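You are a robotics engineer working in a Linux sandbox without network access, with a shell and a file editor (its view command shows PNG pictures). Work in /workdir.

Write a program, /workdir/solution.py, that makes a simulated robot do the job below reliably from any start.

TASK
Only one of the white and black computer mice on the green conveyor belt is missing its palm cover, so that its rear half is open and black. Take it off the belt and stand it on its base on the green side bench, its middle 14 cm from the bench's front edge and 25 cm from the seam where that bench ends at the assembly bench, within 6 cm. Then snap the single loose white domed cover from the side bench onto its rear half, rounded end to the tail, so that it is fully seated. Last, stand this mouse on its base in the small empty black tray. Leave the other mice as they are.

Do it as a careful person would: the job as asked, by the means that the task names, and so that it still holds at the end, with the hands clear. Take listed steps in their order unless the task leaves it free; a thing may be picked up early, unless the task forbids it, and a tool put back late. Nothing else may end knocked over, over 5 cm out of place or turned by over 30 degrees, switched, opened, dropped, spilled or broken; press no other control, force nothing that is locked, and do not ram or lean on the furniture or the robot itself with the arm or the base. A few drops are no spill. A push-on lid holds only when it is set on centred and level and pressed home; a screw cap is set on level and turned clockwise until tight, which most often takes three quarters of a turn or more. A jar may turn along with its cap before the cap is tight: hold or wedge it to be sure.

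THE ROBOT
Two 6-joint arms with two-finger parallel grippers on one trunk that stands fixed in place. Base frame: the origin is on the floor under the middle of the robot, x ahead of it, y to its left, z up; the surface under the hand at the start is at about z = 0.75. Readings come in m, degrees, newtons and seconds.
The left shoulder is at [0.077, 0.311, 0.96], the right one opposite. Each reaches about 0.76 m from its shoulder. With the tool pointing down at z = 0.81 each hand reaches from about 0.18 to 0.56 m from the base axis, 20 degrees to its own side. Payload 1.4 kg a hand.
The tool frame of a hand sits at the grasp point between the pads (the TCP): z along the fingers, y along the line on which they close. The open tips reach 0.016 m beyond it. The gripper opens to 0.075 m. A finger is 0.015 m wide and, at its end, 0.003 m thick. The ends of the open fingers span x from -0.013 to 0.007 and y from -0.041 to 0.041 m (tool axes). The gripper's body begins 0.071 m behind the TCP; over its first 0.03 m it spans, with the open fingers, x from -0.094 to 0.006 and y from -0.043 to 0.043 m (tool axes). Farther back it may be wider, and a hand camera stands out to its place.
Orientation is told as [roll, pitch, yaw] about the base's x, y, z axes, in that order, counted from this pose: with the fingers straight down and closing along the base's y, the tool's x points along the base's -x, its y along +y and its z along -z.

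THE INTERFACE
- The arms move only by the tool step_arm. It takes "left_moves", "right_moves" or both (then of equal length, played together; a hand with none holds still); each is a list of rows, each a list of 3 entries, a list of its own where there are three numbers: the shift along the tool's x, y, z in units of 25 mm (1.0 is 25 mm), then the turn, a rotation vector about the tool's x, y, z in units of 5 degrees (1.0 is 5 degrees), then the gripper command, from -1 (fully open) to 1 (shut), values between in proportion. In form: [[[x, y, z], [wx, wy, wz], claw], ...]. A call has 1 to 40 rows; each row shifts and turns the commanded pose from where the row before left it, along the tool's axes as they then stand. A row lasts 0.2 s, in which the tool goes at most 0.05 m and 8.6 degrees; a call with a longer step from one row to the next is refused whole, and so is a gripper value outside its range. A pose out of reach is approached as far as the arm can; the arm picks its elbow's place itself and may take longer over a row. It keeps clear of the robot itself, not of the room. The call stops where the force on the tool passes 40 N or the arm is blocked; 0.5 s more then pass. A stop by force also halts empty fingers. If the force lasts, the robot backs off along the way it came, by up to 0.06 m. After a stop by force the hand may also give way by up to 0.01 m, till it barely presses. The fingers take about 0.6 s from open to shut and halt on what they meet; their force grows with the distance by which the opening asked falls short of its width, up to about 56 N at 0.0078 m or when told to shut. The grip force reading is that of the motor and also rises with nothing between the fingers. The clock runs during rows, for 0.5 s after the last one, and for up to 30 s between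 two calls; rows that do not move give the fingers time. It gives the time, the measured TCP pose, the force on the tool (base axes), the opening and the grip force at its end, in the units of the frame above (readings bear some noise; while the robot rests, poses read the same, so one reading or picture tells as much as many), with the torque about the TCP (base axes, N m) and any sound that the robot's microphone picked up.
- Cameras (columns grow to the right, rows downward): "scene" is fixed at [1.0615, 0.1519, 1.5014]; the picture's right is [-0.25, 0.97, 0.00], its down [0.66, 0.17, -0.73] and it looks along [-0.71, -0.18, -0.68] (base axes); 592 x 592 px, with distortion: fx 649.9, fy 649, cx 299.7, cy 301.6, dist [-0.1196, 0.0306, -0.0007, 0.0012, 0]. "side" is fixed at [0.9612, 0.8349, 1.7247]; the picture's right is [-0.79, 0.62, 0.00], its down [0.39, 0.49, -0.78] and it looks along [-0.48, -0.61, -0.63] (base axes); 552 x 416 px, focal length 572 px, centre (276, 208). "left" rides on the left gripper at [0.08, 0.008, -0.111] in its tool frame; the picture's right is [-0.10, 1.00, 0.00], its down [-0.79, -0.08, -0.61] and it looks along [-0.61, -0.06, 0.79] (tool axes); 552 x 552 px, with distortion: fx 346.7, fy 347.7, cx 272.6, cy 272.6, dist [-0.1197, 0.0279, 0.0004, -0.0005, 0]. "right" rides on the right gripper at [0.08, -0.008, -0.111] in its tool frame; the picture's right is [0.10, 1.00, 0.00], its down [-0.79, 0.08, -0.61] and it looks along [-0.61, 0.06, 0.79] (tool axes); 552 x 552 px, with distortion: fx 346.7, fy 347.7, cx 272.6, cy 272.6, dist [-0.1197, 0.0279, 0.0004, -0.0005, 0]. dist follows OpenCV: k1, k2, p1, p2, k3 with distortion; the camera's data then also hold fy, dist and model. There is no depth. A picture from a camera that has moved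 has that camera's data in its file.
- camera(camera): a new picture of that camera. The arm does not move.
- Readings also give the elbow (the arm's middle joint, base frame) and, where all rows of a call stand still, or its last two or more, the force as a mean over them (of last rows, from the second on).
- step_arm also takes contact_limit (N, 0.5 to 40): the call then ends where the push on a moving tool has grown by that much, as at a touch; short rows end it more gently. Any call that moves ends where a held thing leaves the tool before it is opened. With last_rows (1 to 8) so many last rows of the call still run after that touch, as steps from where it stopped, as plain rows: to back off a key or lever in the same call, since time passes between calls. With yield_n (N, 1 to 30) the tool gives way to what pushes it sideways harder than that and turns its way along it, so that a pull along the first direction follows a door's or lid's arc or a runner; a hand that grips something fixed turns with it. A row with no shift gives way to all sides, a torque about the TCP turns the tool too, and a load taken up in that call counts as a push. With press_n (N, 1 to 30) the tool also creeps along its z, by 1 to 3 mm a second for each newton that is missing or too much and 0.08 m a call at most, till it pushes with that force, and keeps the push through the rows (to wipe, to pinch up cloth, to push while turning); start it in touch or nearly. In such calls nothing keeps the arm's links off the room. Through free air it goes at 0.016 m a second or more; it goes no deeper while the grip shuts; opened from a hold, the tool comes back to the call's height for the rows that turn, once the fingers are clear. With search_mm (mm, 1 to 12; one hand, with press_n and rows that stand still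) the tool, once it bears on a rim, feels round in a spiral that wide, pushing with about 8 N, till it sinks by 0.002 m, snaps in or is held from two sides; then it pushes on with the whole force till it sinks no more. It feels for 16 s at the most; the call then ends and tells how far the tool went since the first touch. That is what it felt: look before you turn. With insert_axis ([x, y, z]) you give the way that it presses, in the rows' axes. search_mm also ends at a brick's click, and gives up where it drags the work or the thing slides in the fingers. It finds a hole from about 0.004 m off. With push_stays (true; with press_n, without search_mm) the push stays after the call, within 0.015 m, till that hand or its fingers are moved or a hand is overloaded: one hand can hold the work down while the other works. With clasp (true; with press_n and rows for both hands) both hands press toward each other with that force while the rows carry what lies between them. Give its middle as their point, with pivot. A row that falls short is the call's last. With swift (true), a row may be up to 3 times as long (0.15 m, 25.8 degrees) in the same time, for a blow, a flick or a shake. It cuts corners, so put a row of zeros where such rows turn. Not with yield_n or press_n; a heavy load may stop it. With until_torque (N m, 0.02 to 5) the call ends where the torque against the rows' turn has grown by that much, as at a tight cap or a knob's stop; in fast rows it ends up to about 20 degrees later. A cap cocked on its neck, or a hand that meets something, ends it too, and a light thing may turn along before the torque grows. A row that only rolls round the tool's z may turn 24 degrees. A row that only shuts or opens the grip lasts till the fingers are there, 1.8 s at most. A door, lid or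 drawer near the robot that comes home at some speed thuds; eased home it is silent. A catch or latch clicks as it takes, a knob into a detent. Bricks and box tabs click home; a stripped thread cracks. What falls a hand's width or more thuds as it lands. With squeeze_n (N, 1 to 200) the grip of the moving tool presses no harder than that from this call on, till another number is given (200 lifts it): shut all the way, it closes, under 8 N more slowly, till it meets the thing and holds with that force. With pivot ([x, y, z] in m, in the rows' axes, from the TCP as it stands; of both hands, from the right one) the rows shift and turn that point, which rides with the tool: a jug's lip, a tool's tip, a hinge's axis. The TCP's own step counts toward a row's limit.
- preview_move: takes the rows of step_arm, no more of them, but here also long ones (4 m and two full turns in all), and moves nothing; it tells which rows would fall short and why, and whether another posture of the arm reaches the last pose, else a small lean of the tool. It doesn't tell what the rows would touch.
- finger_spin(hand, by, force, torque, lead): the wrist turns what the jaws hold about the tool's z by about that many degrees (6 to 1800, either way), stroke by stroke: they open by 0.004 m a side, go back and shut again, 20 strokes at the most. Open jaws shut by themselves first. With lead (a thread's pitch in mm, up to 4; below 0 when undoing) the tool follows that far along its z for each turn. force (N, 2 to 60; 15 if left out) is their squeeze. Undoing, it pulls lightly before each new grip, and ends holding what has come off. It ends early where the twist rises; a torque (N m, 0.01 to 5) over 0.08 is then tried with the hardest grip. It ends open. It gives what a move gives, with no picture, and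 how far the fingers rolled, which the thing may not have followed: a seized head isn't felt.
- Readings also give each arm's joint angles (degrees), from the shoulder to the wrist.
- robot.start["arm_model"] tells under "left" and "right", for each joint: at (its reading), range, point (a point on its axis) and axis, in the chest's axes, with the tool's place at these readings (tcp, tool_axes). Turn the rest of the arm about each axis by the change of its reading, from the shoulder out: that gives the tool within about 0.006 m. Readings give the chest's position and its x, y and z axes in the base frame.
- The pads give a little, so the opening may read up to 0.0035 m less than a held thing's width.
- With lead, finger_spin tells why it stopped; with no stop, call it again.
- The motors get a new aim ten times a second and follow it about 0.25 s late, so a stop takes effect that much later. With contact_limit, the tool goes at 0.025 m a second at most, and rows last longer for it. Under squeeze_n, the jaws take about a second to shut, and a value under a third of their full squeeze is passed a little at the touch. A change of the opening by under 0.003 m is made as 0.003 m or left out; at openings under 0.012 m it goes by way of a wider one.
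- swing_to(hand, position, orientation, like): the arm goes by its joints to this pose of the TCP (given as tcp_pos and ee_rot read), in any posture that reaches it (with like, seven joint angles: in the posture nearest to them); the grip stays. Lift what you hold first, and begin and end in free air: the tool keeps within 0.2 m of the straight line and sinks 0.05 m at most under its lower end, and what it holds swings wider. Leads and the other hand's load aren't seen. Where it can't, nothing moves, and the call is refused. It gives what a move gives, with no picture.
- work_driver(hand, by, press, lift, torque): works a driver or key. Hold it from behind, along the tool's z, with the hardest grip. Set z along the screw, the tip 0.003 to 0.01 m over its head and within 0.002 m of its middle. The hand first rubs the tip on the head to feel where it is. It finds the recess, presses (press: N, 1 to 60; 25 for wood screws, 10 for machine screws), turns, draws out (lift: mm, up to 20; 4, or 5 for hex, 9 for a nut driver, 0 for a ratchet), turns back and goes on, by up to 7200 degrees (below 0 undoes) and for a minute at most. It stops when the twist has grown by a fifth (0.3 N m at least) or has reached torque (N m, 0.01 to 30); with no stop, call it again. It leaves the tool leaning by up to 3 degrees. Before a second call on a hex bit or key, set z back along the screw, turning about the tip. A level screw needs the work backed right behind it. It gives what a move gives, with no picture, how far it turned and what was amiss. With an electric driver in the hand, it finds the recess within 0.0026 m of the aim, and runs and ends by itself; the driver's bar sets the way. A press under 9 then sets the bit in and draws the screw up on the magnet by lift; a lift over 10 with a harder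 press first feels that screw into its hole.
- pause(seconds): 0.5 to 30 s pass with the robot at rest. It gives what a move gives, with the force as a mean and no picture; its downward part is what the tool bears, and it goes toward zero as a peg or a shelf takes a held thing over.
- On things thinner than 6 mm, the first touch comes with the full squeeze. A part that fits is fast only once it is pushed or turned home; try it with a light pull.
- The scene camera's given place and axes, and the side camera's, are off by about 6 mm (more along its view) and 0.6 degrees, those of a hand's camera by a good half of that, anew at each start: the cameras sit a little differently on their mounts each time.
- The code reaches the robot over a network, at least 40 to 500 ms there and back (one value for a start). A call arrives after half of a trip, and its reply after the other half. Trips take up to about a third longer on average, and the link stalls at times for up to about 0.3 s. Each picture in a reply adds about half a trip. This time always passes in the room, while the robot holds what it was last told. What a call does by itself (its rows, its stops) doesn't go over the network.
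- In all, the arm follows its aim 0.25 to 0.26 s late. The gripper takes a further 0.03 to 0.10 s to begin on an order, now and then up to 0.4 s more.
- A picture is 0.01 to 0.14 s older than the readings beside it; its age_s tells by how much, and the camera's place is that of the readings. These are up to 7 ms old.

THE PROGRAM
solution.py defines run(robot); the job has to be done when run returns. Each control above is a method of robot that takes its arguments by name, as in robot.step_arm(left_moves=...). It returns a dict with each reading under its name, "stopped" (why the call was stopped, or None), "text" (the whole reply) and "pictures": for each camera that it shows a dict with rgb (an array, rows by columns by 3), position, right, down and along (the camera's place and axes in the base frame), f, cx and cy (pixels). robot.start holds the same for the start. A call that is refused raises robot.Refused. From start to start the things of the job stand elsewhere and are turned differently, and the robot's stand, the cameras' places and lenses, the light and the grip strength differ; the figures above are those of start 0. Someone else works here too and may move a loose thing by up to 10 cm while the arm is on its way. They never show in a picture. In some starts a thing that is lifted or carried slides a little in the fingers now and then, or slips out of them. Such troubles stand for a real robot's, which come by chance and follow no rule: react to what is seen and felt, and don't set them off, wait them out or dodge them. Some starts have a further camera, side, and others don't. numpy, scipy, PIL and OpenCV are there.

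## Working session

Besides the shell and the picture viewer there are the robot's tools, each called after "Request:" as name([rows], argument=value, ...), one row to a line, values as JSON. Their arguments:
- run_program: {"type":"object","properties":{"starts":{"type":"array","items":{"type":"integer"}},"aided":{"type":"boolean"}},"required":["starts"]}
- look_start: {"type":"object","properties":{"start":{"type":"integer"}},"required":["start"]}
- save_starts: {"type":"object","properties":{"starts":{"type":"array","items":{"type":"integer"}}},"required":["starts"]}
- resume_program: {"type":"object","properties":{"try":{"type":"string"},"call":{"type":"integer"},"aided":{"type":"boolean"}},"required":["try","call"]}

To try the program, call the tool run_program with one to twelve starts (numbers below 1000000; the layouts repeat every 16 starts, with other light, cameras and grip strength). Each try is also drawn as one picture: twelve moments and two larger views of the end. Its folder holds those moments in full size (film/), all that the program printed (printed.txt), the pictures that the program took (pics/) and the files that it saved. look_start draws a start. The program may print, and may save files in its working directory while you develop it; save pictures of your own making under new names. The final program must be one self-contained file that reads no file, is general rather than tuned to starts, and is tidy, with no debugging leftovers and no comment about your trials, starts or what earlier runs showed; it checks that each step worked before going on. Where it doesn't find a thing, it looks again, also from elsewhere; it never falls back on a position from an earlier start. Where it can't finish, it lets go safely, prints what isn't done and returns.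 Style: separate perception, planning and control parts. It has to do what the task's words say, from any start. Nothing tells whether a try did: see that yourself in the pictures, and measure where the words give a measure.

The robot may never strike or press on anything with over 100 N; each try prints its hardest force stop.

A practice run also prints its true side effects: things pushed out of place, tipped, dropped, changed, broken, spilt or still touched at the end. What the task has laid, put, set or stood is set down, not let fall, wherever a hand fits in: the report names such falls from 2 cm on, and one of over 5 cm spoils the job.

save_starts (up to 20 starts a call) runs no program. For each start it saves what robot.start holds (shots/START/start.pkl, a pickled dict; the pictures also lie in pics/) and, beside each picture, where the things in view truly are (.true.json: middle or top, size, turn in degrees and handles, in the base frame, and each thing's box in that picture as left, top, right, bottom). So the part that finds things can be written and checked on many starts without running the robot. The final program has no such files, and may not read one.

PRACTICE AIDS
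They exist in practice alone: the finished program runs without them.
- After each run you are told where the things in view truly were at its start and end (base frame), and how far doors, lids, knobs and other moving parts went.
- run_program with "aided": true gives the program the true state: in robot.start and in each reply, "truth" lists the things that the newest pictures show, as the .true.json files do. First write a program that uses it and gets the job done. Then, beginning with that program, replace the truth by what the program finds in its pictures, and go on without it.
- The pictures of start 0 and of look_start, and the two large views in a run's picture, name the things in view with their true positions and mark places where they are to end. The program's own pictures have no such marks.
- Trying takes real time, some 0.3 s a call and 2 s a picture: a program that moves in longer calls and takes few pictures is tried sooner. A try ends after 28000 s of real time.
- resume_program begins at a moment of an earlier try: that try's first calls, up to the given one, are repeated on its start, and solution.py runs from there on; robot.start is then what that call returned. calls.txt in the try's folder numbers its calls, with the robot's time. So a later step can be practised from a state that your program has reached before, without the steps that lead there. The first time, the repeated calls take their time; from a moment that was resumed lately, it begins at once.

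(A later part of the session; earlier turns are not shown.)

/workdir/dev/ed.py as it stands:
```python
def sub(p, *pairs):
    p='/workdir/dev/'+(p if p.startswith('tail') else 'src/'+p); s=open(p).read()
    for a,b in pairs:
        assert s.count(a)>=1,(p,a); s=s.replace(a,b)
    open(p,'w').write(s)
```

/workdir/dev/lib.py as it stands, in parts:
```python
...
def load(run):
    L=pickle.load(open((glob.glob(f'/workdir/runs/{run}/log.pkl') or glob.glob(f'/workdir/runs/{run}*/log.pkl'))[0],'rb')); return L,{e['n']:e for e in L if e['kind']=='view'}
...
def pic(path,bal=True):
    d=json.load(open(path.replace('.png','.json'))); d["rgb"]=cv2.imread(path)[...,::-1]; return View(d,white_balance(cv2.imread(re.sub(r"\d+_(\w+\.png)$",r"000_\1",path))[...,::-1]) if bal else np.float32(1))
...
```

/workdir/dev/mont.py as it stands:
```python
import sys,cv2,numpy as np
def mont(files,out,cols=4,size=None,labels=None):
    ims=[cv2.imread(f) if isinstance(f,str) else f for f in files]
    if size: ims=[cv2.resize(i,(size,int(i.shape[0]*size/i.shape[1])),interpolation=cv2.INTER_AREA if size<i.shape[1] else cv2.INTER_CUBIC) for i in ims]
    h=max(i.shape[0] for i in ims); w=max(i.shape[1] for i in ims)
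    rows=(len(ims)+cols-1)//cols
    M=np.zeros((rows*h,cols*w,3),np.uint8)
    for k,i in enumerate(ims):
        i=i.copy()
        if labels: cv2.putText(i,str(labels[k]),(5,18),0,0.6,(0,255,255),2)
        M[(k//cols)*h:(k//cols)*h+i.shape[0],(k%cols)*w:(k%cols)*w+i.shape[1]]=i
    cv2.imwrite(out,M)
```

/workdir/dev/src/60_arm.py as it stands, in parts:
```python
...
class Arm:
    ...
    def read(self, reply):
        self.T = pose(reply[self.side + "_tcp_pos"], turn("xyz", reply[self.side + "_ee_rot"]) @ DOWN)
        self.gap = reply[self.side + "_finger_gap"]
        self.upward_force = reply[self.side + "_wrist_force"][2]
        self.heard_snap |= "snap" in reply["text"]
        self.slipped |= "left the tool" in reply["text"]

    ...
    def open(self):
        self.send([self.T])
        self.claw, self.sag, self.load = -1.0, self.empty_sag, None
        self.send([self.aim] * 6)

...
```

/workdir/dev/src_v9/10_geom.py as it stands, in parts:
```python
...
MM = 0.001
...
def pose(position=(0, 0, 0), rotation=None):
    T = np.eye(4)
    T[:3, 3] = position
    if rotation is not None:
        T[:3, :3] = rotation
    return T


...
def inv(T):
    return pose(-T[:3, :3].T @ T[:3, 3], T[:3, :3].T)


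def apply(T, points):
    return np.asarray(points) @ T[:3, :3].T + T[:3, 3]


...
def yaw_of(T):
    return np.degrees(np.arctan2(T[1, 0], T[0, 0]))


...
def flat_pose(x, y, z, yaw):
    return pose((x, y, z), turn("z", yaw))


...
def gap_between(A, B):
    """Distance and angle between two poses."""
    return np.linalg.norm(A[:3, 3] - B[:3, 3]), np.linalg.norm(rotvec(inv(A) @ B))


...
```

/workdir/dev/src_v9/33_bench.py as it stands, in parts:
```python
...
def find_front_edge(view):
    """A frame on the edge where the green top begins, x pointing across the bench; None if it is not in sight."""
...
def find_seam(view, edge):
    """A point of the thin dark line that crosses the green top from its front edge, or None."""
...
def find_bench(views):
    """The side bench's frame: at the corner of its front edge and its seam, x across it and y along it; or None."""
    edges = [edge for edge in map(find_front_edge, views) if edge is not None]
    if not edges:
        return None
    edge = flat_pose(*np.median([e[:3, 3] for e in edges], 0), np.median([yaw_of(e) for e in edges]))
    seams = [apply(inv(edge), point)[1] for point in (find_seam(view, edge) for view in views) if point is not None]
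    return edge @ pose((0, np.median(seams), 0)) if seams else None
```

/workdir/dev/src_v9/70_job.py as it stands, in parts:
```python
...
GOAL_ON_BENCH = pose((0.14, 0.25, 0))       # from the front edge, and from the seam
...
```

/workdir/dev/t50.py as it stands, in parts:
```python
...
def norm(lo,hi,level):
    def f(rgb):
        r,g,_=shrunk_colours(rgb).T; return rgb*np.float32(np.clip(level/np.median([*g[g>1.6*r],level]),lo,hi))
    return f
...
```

View /workdir/runs/055_start880493/film.png

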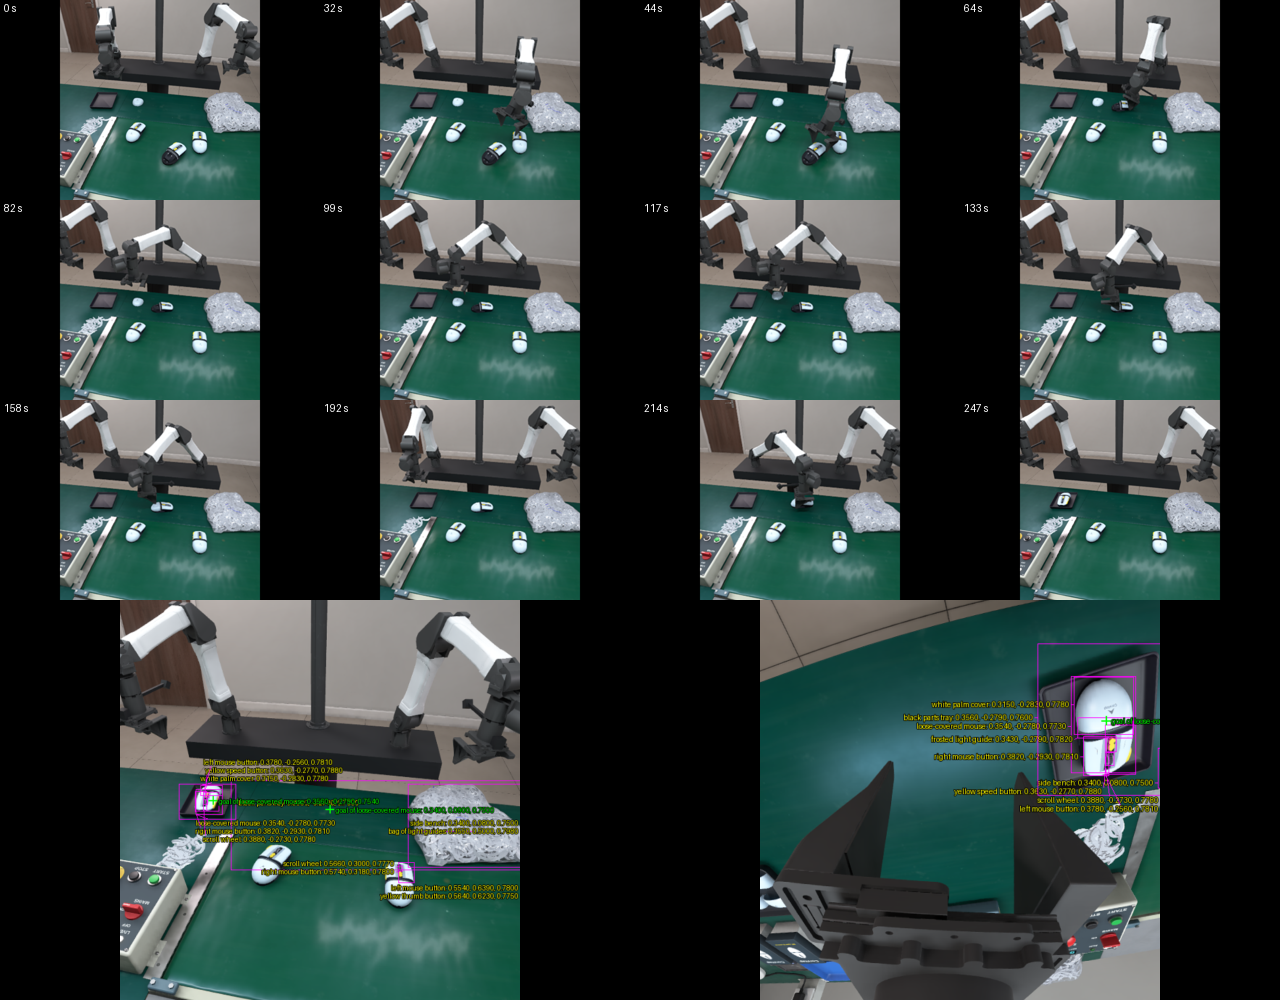

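```bash
cd /workdir/dev; export OMP_NUM_THREADS=1 OPENBLAS_NUM_THREADS=1; cat > bench_err.py <<'E'
from lib import *
from multiprocessing import Pool
B=[(.34,.08),(.29,.13),(.34,.13),(.34,.08),(.34,.13),(.34,.08),(.39,.13),(.34,.08),(.34,.08),(.34,.13),(.39,.18),(.34,.13),(.29,.18),(.34,.08),(.34,.08),(.34,.13)]
D={}
for d in sorted(glob.glob('../runs/*_start*')):
    m=re.match(r'.*/\d+_start(\d+)$',d)
    if m and len(glob.glob(d+'/pics/*_scene.png'))>1 and os.path.exists(d+'/pics/000_left.png'): D[int(m[1])]=d
def one(s):
    d=D[s]; x,y=B[s%16]
    fs=sorted(glob.glob(d+'/pics/000_*.png'))+[sorted(glob.glob(d+'/pics/*_scene.png'))[1]]
    vs=[pic(f) for f in fs]; names=[os.path.basename(f)[4:-4] for f in fs]
    es=[find_front_edge(v) for v in vs]
    b=find_bench(vs)
    ee=[e for e in es if e is not None]
    edge = flat_pose(*np.median([e[:3, 3] for e in ee], 0), np.median([yaw_of(e) for e in ee]))
    se=[find_seam(v,edge) for v in vs]
    return s,names,es,se,b,(x,y)
if __name__=='__main__':
    with Pool(2) as p: R=p.map(one,list(D),4)
    pickle.dump(R,open('bench_err.pkl','wb'))
    E=np.array([((b@GOAL_ON_BENCH)[:2,3]-[x,y+.01])/MM for s,n,es,se,b,(x,y) in R if b is not None])
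    print(len(R),len(E),E.mean(0),E.std(0),np.percentile(np.linalg.norm(E,axis=1),[50,90,97,100]))
E
time timeout 570 python bench_err.py
```

```text
real	9m30.012s
user	0m0.630s
sys	0m0.147s
```

```bash
cd /workdir/dev; export OMP_NUM_THREADS=1 OPENBLAS_NUM_THREADS=1; pkill -f bench_err.py; python - <<'E'
import re
s=open('bench_err.py').read()
s=s.replace("with Pool(2) as p: R=p.map(one,list(D),4)","R=[one(k) for k in list(D)]").replace("from multiprocessing import Pool\n","")
s=s.replace("    b=find_bench(vs)\n","").replace("    return s,names","    sm=[apply(inv(edge),p)[1] for p in se if p is not None]; b=edge@pose((0,np.median(sm),0)) if sm else None\n    print(s,flush=True,end=' ')\n    return s,names")
open('bench_err.py','w').write(s)
E
time timeout 570 python bench_err.py
```

```text
1 0 10 14 15 2 5 6 8 16 17 22 26 30 31 11 12 13 32 7 9 1005 123457 2018 234570 3027 345675 4036 456796 5045 60054 70071 80088 3 4 200000 200001 200002 200003 200004 200005 200006 200007 200008 200009 200010 200011 200012 200013 200014 200015 210005 210008 210010 220005 220011 220014 220006 220009 220012 230010 230011 230012 230026 360645 392539 442500 446898 489370 492163 504992 546518 581729 739367 825000 881033 138 176 211 218 111 122 
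real	9m30.018s
user	8m10.734s
sys	1m40.789s
```

```bash
cd /workdir/dev; export OMP_NUM_THREADS=1 OPENBLAS_NUM_THREADS=1; python - <<'E'
s=open('bench_err.py').read()
s=s[:s.index("if __name__")]+'''if __name__=='__main__':
    k=int(sys.argv[1]); cv2.setNumThreads(1)
    R=[one(s) for s in list(D)[k::2]]
    pickle.dump(R,open(f'bench_err{k}.pkl','wb'))
'''
open('bench_err.py','w').write(s)
E
python bench_err.py 0 >/dev/null & python bench_err.py 1 > /dev/null; wait; echo done
```

```text
done
```

```bash
cd /workdir/dev; export OMP_NUM_THREADS=1 OPENBLAS_NUM_THREADS=1; cat > bench_err2.py <<'E'
from lib import *
R=sum((pickle.load(open(f'bench_err{k}.pkl','rb')) for k in (0,1)),[])
E=np.array([((b@GOAL_ON_BENCH)[:2,3]-[x,y+.01])/MM for s,n,es,se,b,(x,y) in R if b is not None])
print(len(R),len(E),E.mean(0),E.std(0),np.percentile(np.linalg.norm(E,axis=1),[50,90,97,100]))
per={}
for s,n,es,se,b,(x,y) in R:
    for nm,e,p in zip(n,es,se):
        if e is not None:
            loc=apply(inv(e),(x,y+.01,.75)); per.setdefault(nm+' edge',[]).append((.14-loc[0])/MM); per.setdefault(nm+' yaw',[]).append(yaw_of(e))
        if p is not None: per.setdefault(nm+' seam',[]).append((p[1]-(y+.01-.25))/MM)
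for k,v in sorted(per.items()): v=np.array(v); print(k,len(v),'mean %.1f sd %.1f  min %.0f max %.0f'%(v.mean(),v.std(),v.min(),v.max()))
for s,n,es,se,b,(x,y) in R:
    if b is None: print(s,'none');continue
    e=((b@GOAL_ON_BENCH)[:2,3]-[x,y+.01])/MM
    if np.linalg.norm(e)>23: print(s,e,[(nm,None if e_ is None else (round((.14-apply(inv(e_),(x,y+.01,.75))[0])/MM),round(yaw_of(e_),1)),None if p is None else round((p[1]-(y+.01-.25))/MM)) for nm,e_,p in zip(n,es,se)])
E
python bench_err2.py | sed 's/np.float64//g'
```

```text
137 137 [ 0.92 -0.81] [12.09  8.52] [11.12 24.01 30.21 49.39]
left edge 26 mean 134.5 sd 107.8  min -5 max 274
left seam 13 mean -7.5 sd 13.0  min -27 max 9
left yaw 26 mean 0.2 sd 1.9  min -3 max 4
right edge 54 mean 28.5 sd 87.6  min -38 max 240
right seam 137 mean 4.3 sd 9.2  min -16 max 31
right yaw 54 mean 1.4 sd 2.6  min -4 max 5
scene edge 274 mean 0.1 sd 13.2  min -38 max 49
scene seam 187 mean -2.2 sd 10.4  min -26 max 29
scene yaw 274 mean -0.0 sd 0.6  min -2 max 2
side edge 137 mean 0.6 sd 9.3  min -30 max 40
side seam 82 mean -3.4 sd 7.1  min -20 max 16
side yaw 137 mean 0.1 sd 0.4  min -1 max 0
200005 [30.  -4.5] [('left', None, None), ('right', None, 20), ('scene', (30, (0.0)), -4), ('side', (2, (0.0)), -6), ('scene', (30, (0.0)), -4)]
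210008 [-23.13   7.78] [('left', None, None), ('right', None, 8), ('scene', (-23, (-0.5)), None), ('side', (-7, (0.5)), None), ('scene', (-23, (-0.5)), None)]
220005 [20.89 10.61] [('left', None, None), ('right', None, 20), ('scene', (21, (-0.5)), None), ('side', (10, (0.0)), 1), ('scene', (21, (-0.5)), None)]
220014 [ 4.   28.51] [('left', (224, (1.0)), None), ('right', None, 12), ('scene', (-2, (0.0)), 29), ('side', (10, (0.0)), None), ('scene', (-2, (0.0)), 29)]
230012 [29.99 10.51] [('left', (274, (-0.5)), None), ('right', (229, (-2.5)), 11), ('scene', (28, (0.5)), None), ('side', (2, (0.0)), None), ('scene', (28, (0.5)), None)]
822892 [ 18.1  -15.37] [('left', (261, (-1.0)), None), ('right', None, 6), ('scene', (-9, (-1.0)), -15), ('side', (40, (0.5)), None), ('scene', (-9, (-1.0)), -15)]
771958 [-24.86 -10.49] [('left', (1, (0.5)), -27), ('right', (-35, (5.0)), 2), ('scene', (-29, (-0.5)), -10), ('side', (-2, (0.0)), None), ('scene', (-29, (-0.5)), -10)]
454929 [-26.82  -6.11] [('left', None, None), ('right', None, -6), ('scene', (-27, (-0.5)), None), ('side', (21, (0.5)), -6), ('scene', (-27, (-0.5)), None)]
981759 [  8.02 -23.4 ] [('left', None, None), ('right', None, 17), ('scene', (8, (1.0)), -23), ('side', (12, (0.0)), None), ('scene', (8, (1.0)), -23)]
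815367 [-16.61 -18.16] [('left', None, None), ('right', None, -6), ('scene', (-17, (0.5)), -18), ('side', (5, (0.5)), None), ('scene', (-17, (0.5)), -18)]
5045 [ 0.53 31.35] [('left', None, None), ('right', (-12, (4.5)), 31), ('scene', (3, (-0.5)), None), ('side', (-2, (0.0)), None), ('scene', (3, (-0.5)), None)]
739367 [-24.71  -7.76] [('left', None, None), ('right', None, -9), ('scene', (-25, (0.5)), None), ('side', (13, (-0.5)), -7), ('scene', (-25, (0.5)), None)]
159 [49.27  3.5 ] [('left', None, None), ('right', None, 15), ('scene', (49, (-0.5)), None), ('side', (-8, (0.0)), None), ('scene', (49, (-0.5)), -8)]
533537 [ 23.83 -13.18] [('left', None, None), ('right', None, -6), ('scene', (24, (1.0)), None), ('side', (-3, (-0.5)), -20), ('scene', (24, (1.0)), None)]
761299 [-22.49  -6.  ] [('left', None, None), ('right', None, 11), ('scene', (-22, (-1.0)), -10), ('side', (-8, (0.0)), -6), ('scene', (-22, (-1.0)), None)]
315364 [27.99 12.53] [('left', None, None), ('right', None, 10), ('scene', (28, (0.0)), 15), ('side', (-6, (0.0)), -8), ('scene', (29, (-0.5)), 15)]
880493 [24.23 -9.72] [('left', None, None), ('right', None, 7), ('scene', (24, (-1.5)), -10), ('side', (-30, (0.0)), -9), ('scene', (24, (-1.5)), -10)]
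```

```bash
cd /workdir/dev; export OMP_NUM_THREADS=1 OPENBLAS_NUM_THREADS=1; cat > bench_err3.py <<'E'
from lib import *
print('start.pkl with side:',[sum(('side' in pickle.load(open(f,'rb'))['pictures'])==b for f in glob.glob('../shots/*/start.pkl')) for b in (True,False)])
R=sum((pickle.load(open(f'bench_err{k}.pkl','rb')) for k in (0,1)),[])
for side in (True,False):
  for dup in (True,False):
    for gate in (0,1):
      for avg in (np.median,np.mean):
        E=[]
        for s,n,es,se,b,(x,y) in R:
            order=[2]+[3]*side+[0,1]+[4]*dup
            ee=[es[i] for i in order if es[i] is not None]; ss=[se[i] for i in order if se[i] is not None]
            if gate: ee=[e for e in ee if gap_between(e,ee[0])[0]<.08]
            edge=flat_pose(*avg([e[:3,3] for e in ee],0),np.median([yaw_of(e) for e in ee]))
            b=edge@pose((0,avg([apply(inv(edge),p)[1] for p in ss]),0))
            E.append(((b@GOAL_ON_BENCH)[:2,3]-[x,y+.01])/MM)
        E=np.array(E); print('side',side,'dup',dup,'gate',gate,avg.__name__,E.std(0),np.percentile(np.linalg.norm(E,axis=1),[50,90,97]),np.sort(np.linalg.norm(E,axis=1))[-3:])
E
python bench_err3.py; grep -n "def locate_bench" -A9 src/70_job.py
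```

```text
start.pkl with side: [156, 0]
side True dup True gate 0 median [12.09  8.52] [11.12 24.01 30.21] [31.35 31.78 49.39]
side True dup True gate 0 mean [23.49  7.17] [ 9.69 48.16 64.68] [ 81.1   99.98 111.22]
side True dup True gate 1 median [12.17  8.51] [11.12 24.14 30.03] [30.67 31.35 49.39]
side True dup True gate 1 mean [8.53 7.14] [ 8.21 18.14 21.46] [23.06 30.82 31.36]
side True dup False gate 0 median [18.95  7.47] [ 8.7  16.86 30.9 ] [108.49 117.02 126.11]
side True dup False gate 0 mean [29.53  6.94] [ 9.05 66.82 84.01] [108.46 125.15 132.18]
side True dup False gate 1 median [7.41 7.48] [ 8.25 16.52 19.71] [21.61 25.4  31.37]
side True dup False gate 1 mean [7.41 6.9 ] [ 8.26 15.58 18.71] [21.51 25.4  31.39]
side False dup True gate 0 median [20.9  10.19] [13.15 25.96 32.3 ] [104.52 115.32 125.26]
side False dup True gate 0 mean [30.52  8.21] [13.06 64.28 81.7 ] [106.58 126.45 138.3 ]
side False dup True gate 1 median [13.07 10.2 ] [13.15 25.19 30.61] [32.36 40.33 49.39]
side False dup True gate 1 mean [12.4   8.17] [11.66 22.66 30.08] [31.4  31.63 49.39]
side False dup False gate 0 median [46.6   7.94] [ 12.88  98.87 123.2 ] [221.6  224.45 226.91]
side False dup False gate 0 mean [42.18  7.9 ] [ 13.77  98.74 123.2 ] [149.79 169.45 175.92]
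side False dup False gate 1 median [12.79  7.92] [11.68 22.51 30.08] [30.99 31.56 51.49]
side False dup False gate 1 mean [12.7   7.86] [11.68 22.16 30.08] [30.99 31.56 51.49]
107:    def locate_bench(self):
108-        views = [camera.first_view for camera in self.fixed_cameras + [arm.camera for arm in self.arms.values()]]
109-        for view, _ in self.overviews():
110-            views.append(view)
111-            bench = find_bench(views)
112-            if bench is not None:
113-                return bench
114-        raise Trouble("the bench's seam is not in sight")
115-
116-    def note_other_mice(self, poses):
```

```bash
cd /workdir/dev; export OMP_NUM_THREADS=1 OPENBLAS_NUM_THREADS=1; python - <<'E'
from ed import sub
sub('33_bench.py',
('''    edge = flat_pose(*np.median([e[:3, 3] for e in edges], 0), np.median([yaw_of(e) for e in edges]))
''','''    nearest = min(edge[0, 3] for edge in edges)
    edges = [edge for edge in edges if edge[0, 3] < nearest + 0.12]     # lines farther out belong to the belt
    edge = flat_pose(*np.mean([e[:3, 3] for e in edges], 0), np.median([yaw_of(e) for e in edges]))
'''))
E
cat > bench_err4.py <<'E'
from lib import *
import lib
R=sum((pickle.load(open(f'bench_err{k}.pkl','rb')) for k in (0,1)),[])
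lib.find_front_edge=lambda v:v[0]; lib.find_seam=lambda v,e:v[1]
for side in (True,False):
    E=[]
    for s,n,es,se,b,(x,y) in R:
        b=find_bench([(es[i],se[i]) for i in [2]+[3]*side+[0,1,4]])
        E.append(((b@GOAL_ON_BENCH)[:2,3]-[x,y+.01])/MM)
    E=np.array(E); print('side',side,E.std(0),np.percentile(np.linalg.norm(E,axis=1),[50,90,97]),np.sort(np.linalg.norm(E,axis=1))[-4:])
print(sorted(round((.14-apply(inv(e),(x,y+.01,.75))[0])/MM) for s,n,es,se,b,(x,y) in R for e in es[:2] if e is not None))
print('both hands or one wrong:',[(s,[round((.14-apply(inv(e),(x,y+.01,.75))[0])/MM) for e in es[:2] if e is not None]) for s,n,es,se,b,(x,y) in R if sum(e is not None and (.14-apply(inv(e),(x,y+.01,.75))[0])>.1 for e in es[:2])==2])
E
python bench_err4.py; cat tail.py | head -70; ls *.py
```

```text
side True [8.53 8.51] [ 8.82 19.34 21.61] [24.94 28.58 30.82 31.36]
side False [12.4  10.19] [12.48 25.53 30.08] [30.34 31.4  32.36 49.39]
[-38, -37, -35, -32, -31, -30, -29, -28, -27, -24, -24, -18, -18, -15, -14, -14, -13, -12, -12, -12, -12, -11, -10, -10, -10, -10, -8, -8, -7, -6, -6, -6, -6, -5, -3, -2, 0, 0, 1, 1, 2, 3, 3, 3, 5, 7, 8, 8, 10, 13, 17, 17, 18, 20, 20, 154, 159, 166, 185, 187, 205, 206, 209, 212, 214, 220, 224, 225, 225, 229, 230, 230, 231, 234, 235, 236, 240, 261, 269, 274]
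both hands or one wrong: [(12, [269, 230]), (230012, [274, 229]), (200012, [235, 231])]


# ---------------- development only ----------------
import pickle, os, time, traceback
np.set_printoptions(precision=1, suppress=True, linewidth=200)
LOG = []
SPY = None
class Spy:
    def __init__(self, robot):
        self._r = robot; self.start = robot.start; self.Refused = robot.Refused; self.n = 0; self.truth = {}; self.t = 0
    def __getattr__(self, name):
        f = getattr(self._r, name)
        def g(**kw):
            r = f(**kw); self.n += 1; self.t = r.get('t', self.t)
            for t in r.get('truth') or []: self.truth[t['name']] = t
            e = {k: v for k, v in r.items() if k not in ('pictures', 'truth')}
            extra = [l[:220] for l in r.get('text', '').split('\n') if l and not l.startswith(('left_', 'right_', 'chest', 't:', 'left joints', 'right joints', 'stops so far'))]
            if extra and name != 'camera': print('   !', self.n, name, extra)
            LOG.append(dict(kind='call', n=self.n, name=name, kw=kw, reply=e, truth=r.get('truth')))
            return r
        return g
def _logview(v, side):
    v.n = SPY.n
    LOG.append(dict(kind='view', n=v.n, side=side, rgb=cv2.imencode('.png', np.clip(v.rgb, 0, 255).astype(np.uint8))[1], T=v.T, focal=v.focal, centre=v.centre, dist=v.dist, hidden=np.packbits(v.hidden)))
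_look = Arm.look
def look(self):
    v = _look(self); _logview(v, self.side); LOG[-1].update(gap=self.gap, mount=self.mount, tool=self.T)
    return v
Arm.look = look
_fit = fit_shape
def fit_shape(view, shape, T0, *a, **k):
    f = _fit(view, shape, T0, *a, **k)
    name = [n for n, s in globals().items() if s is shape and n.isupper()]
    if name:
        if not hasattr(view, 'n'): _logview(view, 'fixed')
        LOG.append(dict(kind='fit', n=view.n, shape=name[0], T0=T0, T=f.T, support=f.support, count=f.count))
    return f
def six(T): return np.r_[T[:3, 3] / MM, rotvec(T)].round(1)
def where(T): return '(%d %d %d h%d l%d)' % (*(T[:3, 3] / MM), wrap(yaw_of(T) + 90), lean_of(T))
_track = track
def track(view, kind, guess, *a, **k):
    i0 = len(LOG); T = _track(view, kind, guess, *a, **k); fs = [e for e in LOG[i0:] if e['kind'] == 'fit']
    LOG.append(dict(kind='track', n=view.n, what=kind, guess=guess, T=T, hidden=np.packbits(view.hidden)))
    print('      .', view.n, kind, ['%.2f/%d' % (e['support'], e['count']) for e in fs], None if T is None else six(inv(guess) @ T))
    return T
_find_all = find_all
def find_all(view, kind, guess, radius, *a, **k):
    t0 = time.process_time(); F = _find_all(view, kind, guess, radius, *a, **k)
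    LOG.append(dict(kind='find', n=SPY.n, what=kind, guess=guess, radius=radius, found=F, hidden=np.packbits(view.hidden)))
    print('    ?', SPY.n, kind, radius, [where(T) for T in F], '%.1fs' % (time.process_time() - t0))
    return F
_plan = plan_carry
def plan_carry(thing, *a, **k):
    p = _plan(thing, *a, **k)
    if p:
        G = SEAT @ p.grasp if thing.kind == 'cover' else p.grasp
        print('  plan', SPY.n, thing.kind, where(thing.T), p.side, 'y%d h%d t%d' % (apply(G, [0, 0, .016])[1] / MM, heading_of(G), np.degrees(np.arccos(min(1, -G[2, 2]))).round()), '->', where(p.end), 'z%d' % (p.height / MM), 'RELAY' * int(p.relay), 'room %d' % joint_room(p.side, thing.T @ p.grasp))
    else: print('  plan', SPY.n, thing.kind, where(thing.T), None)
    return p
def _wrap(name):
    f = getattr(Job, name)
    def g(self, *a, **k):
        print('#', SPY.n, 't=%d' % SPY.t, name)
        try: return f(self, *a, **k)
        except Trouble as e:
            if name != 'recover': print('   TROUBLE', SPY.n, e, [x.name for x in traceback.extract_tb(e.__traceback__)[1:]])
            raise
    setattr(Job, name, g)
for _n in ('examine', 'rehearse', 'survey', 'stand_on_bench', 'bring_cover', 'lay_cover', 'seat_cover', 'press', 'stand_in_tray', 'recover'): _wrap(_n)
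_ce = Job.cover_error
base0.py
bench_err.py
bench_err2.py
bench_err3.py
bench_err4.py
calls.py
cam0.py
e1.py
e2.py
e3.py
e4.py
e5.py
e6.py
ed.py
exp1.py
exp2.py
exp3.py
exp4.py
exp5.py
exp6.py
exp7.py
exp8.py
fault.py
faults.py
final_check.py
final_check2.py
final_check3.py
fit2.py
fit3.py
fitfinger.py
fitmodel.py
hull.py
kin.py
kin0.py
lib.py
mont.py
sfm.py
sfm2.py
sfm3.py
show.py
stops.py
t.py
t10.py
t11.py
t12.py
t13.py
t14.py
t15.py
t16.py
t17.py
t18.py
t19.py
t2.py
t20.py
t21.py
t22.py
t23.py
t24.py
t25.py
t26.py
t27.py
t28.py
t29.py
t3.py
t30.py
t31.py
t32.py
t33.py
t34.py
t35.py
t36.py
t37.py
t38.py
t39.py
t4.py
t40.py
t41.py
t42.py
t43.py
t44.py
t45.py
t46.py
t47.py
t48.py
t49.py
t5.py
t50.py
t51.py
t52.py
t6.py
t60.py
t61.py
t62.py
t63.py
t64.py
t7.py
t8.py
t9.py
tail.py
zoom.py
```

```bash
cd /workdir/dev; sed -i 's/nearest + 0.12\]     #/nearest + 0.1]      #/' src/33_bench.py; grep -n "nearest" src/33_bench.py; sed -n '70,$p' tail.py; cat > noside.py <<'E'
_run_with_side = run
def run(robot):
    robot.start["pictures"].pop("side", None)
    assert "side" not in robot.start["pictures"]
    _run_with_side(robot)
E
./build.sh tail.py noside.py
echo "starts whose runs needed a later side picture:"; for d in ../runs/05[0-5]_start*; do n=$(ls $d/pics | grep "_side.png" | grep -vc "^000"); [ $n -gt 0 ] && echo -n "$(basename $d) "; done
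```

```text
51:    nearest = min(edge[0, 3] for edge in edges)
52:    edges = [edge for edge in edges if edge[0, 3] < nearest + 0.1]      # lines farther out belong to the belt
_ce = Job.cover_error
def cover_error(self, *a):
    e = _ce(self, *a); print('error', SPY.n, six(e), centred(e)); return e
Job.cover_error = cover_error
_fcb = find_cover_by
def find_cover_by(view, mouse):
    T = _fcb(view, mouse); print('cover by', SPY.n, None if T is None else six(inv(mouse @ SEAT) @ T)); return T
_si = stands_in
def stands_in(a, b):
    r = _si(a, b); print('in tray', six(inv(a) @ b), r); return r
_lower = Arm.lower
def lower(self, expected):
    z = self.T[2, 3]; n = SPY.n
    try: _lower(self, expected)
    finally: print('lowered', SPY.n, 'expected %.0f went %.0f' % (expected / MM, (z - self.T[2, 3]) / MM), 'F', [e['reply'][self.side + '_wrist_force'][2] for e in LOG if e['kind'] == 'call' and e['n'] > n][-5:], 'dz', -np.diff([z] + [e['reply'][self.side + '_tcp_pos'][2] for e in LOG if e['kind'] == 'call' and e['n'] > n]) / MM)
Arm.lower = lower
_run = run
def run(robot):
    global SPY
    import contextlib
    SPY = Spy(robot)
    with open('out.txt', 'w', buffering=1) as f, contextlib.redirect_stdout(f):
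        try: _run(SPY)
        except Exception: traceback.print_exc(file=f)
        print('end', SPY.n, 't=%d' % SPY.t)
    pickle.dump(LOG, open('log.pkl', 'wb'))
    print(''.join(l for l in open('out.txt') if l.startswith(('Looking', 'Done', 'Not done', 'Traceback', 'end')))[:400])
_mv = Arm.move
def move(self, *a, **k):
    try: return _mv(self, *a, **k)
    finally: LOG.append(dict(kind='sag', n=SPY.n, side=self.side, sag=self.sag, load=self.load is not None))
Arm.move = move
1738 ../solution.py
starts whose runs needed a later side picture:
050_start111 050_start12 050_start7 051_start0 051_start12 051_start933246 052_start440517 053_start454929 053_start799919 054_start720001 054_start804924 055_start571204 055_start926088 
```

Request:
run_program(starts=[111,12,7,933246,440517,454929,799919,720001,804924,571204,926088,230012])

```text
start 111: the program ran to its end; ended at 252 s after 151 calls; force stops 0; side effects: none; picture: runs/056_start111/film.png
truly, at the start (base frame, m): loose-covered mouse middle [0.645, 0.188, 0.772], turned -130.0 degrees; side bench top [0.34, 0.13, 0.75], turned -90.0 degrees; black tray top [0.352, -0.268, 0.754], turned 120.0 degrees; bag of light guides middle [0.355, 0.55, 0.798], turned -90.0 degrees; black parts tray middle [0.352, -0.268, 0.76], turned 120.0 degrees; white palm cover middle [0.34, -0.02, 0.762], turned -90.0 degrees; frosted light guide middle [0.515, -0.165, 0.757], turned -81.0 degrees; frosted light guide middle [0.53, -0.188, 0.759], turned 0.0 degrees; frosted light guide middle [0.545, -0.189, 0.758], turned -134.0 degrees; frosted light guide middle [0.548, -0.201, 0.76], turned -110.0 degrees; frosted light guide middle [0.543, -0.175, 0.752], turned -157.0 degrees;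 frosted light guide middle [0.555, -0.214, 0.77], turned -180.0 degrees; frosted light guide middle [0.556, -0.218, 0.761], turned -111.0 degrees; frosted light guide middle [0.57, -0.202, 0.767], turned 52.0 degrees; frosted light guide middle [0.562, -0.224, 0.754], turned -131.0 degrees; frosted light guide middle [0.57, -0.225, 0.762], turned -8.0 degrees
truly, at the end (base frame, m): loose-covered mouse middle [0.35, -0.269, 0.773], turned 127.0 degrees; side bench top [0.34, 0.13, 0.75], turned -90.0 degrees; black tray top [0.352, -0.268, 0.754], turned 120.0 degrees; bag of light guides middle [0.355, 0.55, 0.798], turned -90.0 degrees; white palm cover middle [0.319, -0.293, 0.778], turned 127.0 degrees; frosted light guide middle [0.341, -0.276, 0.782], turned 127.0 degrees; yellow speed button middle [0.357, -0.264, 0.788], slid to -0.0 (shut 0.0, open 0.001); right mouse button middle [0.382, -0.268, 0.781], turned to -0.0 degrees (shut 0.0, open 1.0); black parts tray middle [0.352, -0.268, 0.76], turned 120.0 degrees; yellow thumb button middle [0.341, -0.237, 0.776], slid to -0.0 (shut 0.0, open 0.001); scroll wheel middle [0.377, -0.249, 0.778], turned to -0.0 degrees (shut 0.0, open 360.0); left mouse button middle [0.36, -0.239, 0.781], turned to -0.0 degrees (shut 0.0, open 1.0); right mouse button middle [0.574, 0.368, 0.78], turned to -0.0 degrees (shut 0.0, open 1.0); scroll wheel middle [0.566, 0.35, 0.777], turned to -0.0 degrees (shut 0.0, open 360.0); left mouse button middle [0.574, 0.332, 0.78], turned to -0.0 degrees (shut 0.0, open 1.0); yellow speed button middle [0.591, 0.35, 0.787], slid to -0.0 (shut 0.0, open 0.001)
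truly, parts that move: right mouse button turns from 0 (shut) to 1 (open) degrees: -0 at the start, -0 to -0 on the way, -0 at the end; scroll wheel turns from 0 (shut) to 360 (open) degrees: -0 at the start, -0 to -0 on the way, -0 at the end; left mouse button turns from 0 (shut) to 1 (open) degrees: -0 at the start, -0 to -0 on the way, -0 at the end; yellow speed button slides from 0 (shut) to 1 (open) mm: -0 at the start, -0 to -0 on the way, -0 at the end; yellow thumb button slides from 0 (shut) to 1 (open) mm: -0 at the start, -0 to -0 on the way, -0 at the end; left mouse button turns from 0 (shut) to 1 (open) degrees: -0 at the start, -0 to -0 on the way, -0 at the end; scroll wheel turns from 0 (shut) to 360 (open) degrees: -0 at the start, -0 to -0 on the way, -0 at the end; scroll wheel turns from 0 (shut) to 360 (open) degrees: -0 at the start, -0 to -0 on the way, -0 at the end
Done.
end 151 t=251

start 12: the program ran to its end; ended at 299 s after 157 calls; force stops 0; side effects: none; picture: runs/056_start12/film.png
truly, at the start (base frame, m): loose-covered mouse middle [0.614, 0.251, 0.772], turned -90.0 degrees; side bench top [0.29, 0.18, 0.75], turned -90.0 degrees; black tray top [0.321, -0.15, 0.754], turned 156.0 degrees; black parts tray middle [0.321, -0.15, 0.76], turned 156.0 degrees; white palm cover middle [0.29, 0.03, 0.762], turned -90.0 degrees; frosted light guide middle [0.465, -0.115, 0.757], turned -81.0 degrees; frosted light guide middle [0.48, -0.138, 0.759], turned 0.0 degrees; frosted light guide middle [0.493, -0.125, 0.752], turned -157.0 degrees; frosted light guide middle [0.495, -0.139, 0.758], turned -134.0 degrees; frosted light guide middle [0.498, -0.151, 0.76], turned -110.0 degrees; frosted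 light guide middle [0.505, -0.164, 0.77], turned -180.0 degrees; frosted light guide middle [0.506, -0.168, 0.761], turned -111.0 degrees; frosted light guide middle [0.52, -0.152, 0.767], turned 52.0 degrees; frosted light guide middle [0.512, -0.174, 0.754], turned -131.0 degrees; frosted light guide middle [0.52, -0.175, 0.762], turned -8.0 degrees; left mouse button middle [0.524, 0.382, 0.78], turned to -0.0 degrees (shut 0.0, open 1.0)
truly, at the end (base frame, m): loose-covered mouse middle [0.321, -0.154, 0.773], turned -24.0 degrees; side bench top [0.29, 0.18, 0.75], turned -90.0 degrees; black tray top [0.321, -0.15, 0.754], turned 156.0 degrees; bag of light guides middle [0.305, 0.6, 0.798], turned -90.0 degrees; scroll wheel middle [0.516, 0.4, 0.777], turned to -0.0 degrees (shut 0.0, open 360.0); right mouse button middle [0.524, 0.418, 0.78], turned to -0.0 degrees (shut 0.0, open 1.0); left mouse button middle [0.524, 0.382, 0.78], turned to -0.0 degrees (shut 0.0, open 1.0); yellow speed button middle [0.541, 0.4, 0.787], slid to -0.0 (shut 0.0, open 0.001); yellow thumb button middle [0.538, 0.369, 0.775], slid to -0.0 (shut 0.0, open 0.001); scroll wheel middle [0.307, -0.186, 0.778], turned to -0.0 degrees (shut 0.0, open 360.0); left mouse button middle [0.327, -0.186, 0.781], turned to -0.0 degrees (shut 0.0, open 1.0); finished mouse middle [0.551, 0.4, 0.772], turned -90.0 degrees; frosted light guide middle [0.561, 0.4, 0.781], turned -90.0 degrees; right mouse button middle [0.293, -0.171, 0.781], turned to -0.0 degrees (shut 0.0, open 1.0); yellow thumb button middle [0.344, -0.178, 0.776], slid to -0.0 (shut 0.0, open 0.001); yellow speed button middle [0.317, -0.163, 0.788], slid to -0.0 (shut 0.0, open 0.001)
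truly, parts that move: left mouse button turns from 0 (shut) to 1 (open) degrees: -0 at the start, -0 to -0 on the way, -0 at the end; scroll wheel turns from 0 (shut) to 360 (open) degrees: -0 at the start, -0 to -0 on the way, -0 at the end; right mouse button turns from 0 (shut) to 1 (open) degrees: -0 at the start, -0 to -0 on the way, -0 at the end; left mouse button turns from 0 (shut) to 1 (open) degrees: -0 at the start, -0 to -0 on the way, -0 at the end; yellow speed button slides from 0 (shut) to 1 (open) mm: -0 at the start, -0 to -0 on the way, -0 at the end; yellow thumb button slides from 0 (shut) to 1 (open) mm: -0 at the start, -0 to -0 on the way, -0 at the end; left mouse button turns from 0 (shut) to 1 (open) degrees: -0 at the start, -0 to -0 on the way, -0 at the end; right mouse button turns from 0 (shut) to 1 (open) degrees: -0 at the start, -0 to -0 on the way, -0 at the end
Done.
end 157 t=298

start 7: the program ran to its end; ended at 265 s after 156 calls; force stops 0; side effects: none; picture: runs/056_start7/film.png
truly, at the start (base frame, m): loose-covered mouse middle [0.625, 0.195, 0.772], turned 99.0 degrees; side bench top [0.34, 0.08, 0.75], turned -90.0 degrees; black tray top [0.289, -0.324, 0.754], turned 54.0 degrees; white palm cover middle [0.34, -0.07, 0.762], turned -90.0 degrees; bag of light guides middle [0.355, 0.5, 0.798], turned -90.0 degrees; black parts tray middle [0.289, -0.324, 0.76], turned 54.0 degrees; frosted light guide middle [0.515, -0.215, 0.757], turned -81.0 degrees; frosted light guide middle [0.53, -0.238, 0.759], turned 0.0 degrees; frosted light guide middle [0.543, -0.225, 0.752], turned -157.0 degrees; left mouse button middle [0.558, -0.024, 0.78], turned to -0.0 degrees (shut 0.0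, open 1.0); frosted light guide middle [0.545, -0.239, 0.758], turned -134.0 degrees; yellow thumb button middle [0.568, -0.04, 0.775], slid to -0.0 (shut 0.0, open 0.001); frosted light guide middle [0.548, -0.251, 0.76], turned -110.0 degrees; scroll wheel middle [0.555, -0.004, 0.777], turned to -0.0 degrees (shut 0.0, open 360.0); frosted light guide middle [0.555, -0.264, 0.77], turned -180.0 degrees; yellow speed button middle [0.579, -0.011, 0.787], slid to -0.0 (shut 0.0, open 0.001)
truly, at the end (base frame, m): loose-covered mouse middle [0.289, -0.322, 0.773], turned 54.0 degrees; side bench top [0.34, 0.08, 0.75], turned -90.0 degrees; black tray top [0.289, -0.324, 0.754], turned 54.0 degrees; bag of light guides middle [0.355, 0.5, 0.798], turned -90.0 degrees; right mouse button middle [0.3, -0.352, 0.781], turned to -0.0 degrees (shut 0.0, open 1.0); yellow speed button middle [0.297, -0.327, 0.788], slid to -0.0 (shut 0.0, open 0.001); scroll wheel middle [0.317, -0.342, 0.778], turned to -0.0 degrees (shut 0.0, open 360.0); frosted light guide middle [0.281, -0.316, 0.782], turned 54.0 degrees; left mouse button middle [0.322, -0.323, 0.781], turned to -0.0 degrees (shut 0.0, open 1.0); white palm cover middle [0.258, -0.299, 0.778], turned 54.0 degrees; yellow thumb button middle [0.318, -0.304, 0.776], slid to -0.0 (shut 0.0, open 0.001); black parts tray middle [0.289, -0.324, 0.76], turned 54.0 degrees; left mouse button middle [0.554, 0.639, 0.78], turned to -0.0 degrees (shut 0.0, open 1.0); scroll wheel middle [0.55, 0.659, 0.777], turned to -0.0 degrees (shut 0.0, open 360.0); right mouse button middle [0.574, 0.318, 0.78], turned to -0.0 degrees (shut 0.0, open 1.0); yellow speed button middle [0.574, 0.653, 0.787], slid to -0.0 (shut 0.0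, open 0.001)
truly, parts that move: left mouse button turns from 0 (shut) to 1 (open) degrees: -0 at the start, -0 to -0 on the way, -0 at the end; yellow thumb button slides from 0 (shut) to 1 (open) mm: -0 at the start, -0 to -0 on the way, -0 at the end; scroll wheel turns from 0 (shut) to 360 (open) degrees: -0 at the start, -0 to -0 on the way, -0 at the end; yellow speed button slides from 0 (shut) to 1 (open) mm: -0 at the start, -0 to -0 on the way, -0 at the end; left mouse button turns from 0 (shut) to 1 (open) degrees: -0 at the start, -0 to -0 on the way, -0 at the end; left mouse button turns from 0 (shut) to 1 (open) degrees: -0 at the start, -0 to -0 on the way, -0 at the end; scroll wheel turns from 0 (shut) to 360 (open) degrees: -0 at the start, -0 to -0 on the way, -0 at the end; right mouse button turns from 0 (shut) to 1 (open) degrees: -0 at the start, -0 to -0 on the way, -0 at the end
Done.
end 156 t=265

start 933246: the program ran to its end; ended at 319 s after 170 calls; force stops 0; side effects: none; picture: runs/056_start933246/film.png
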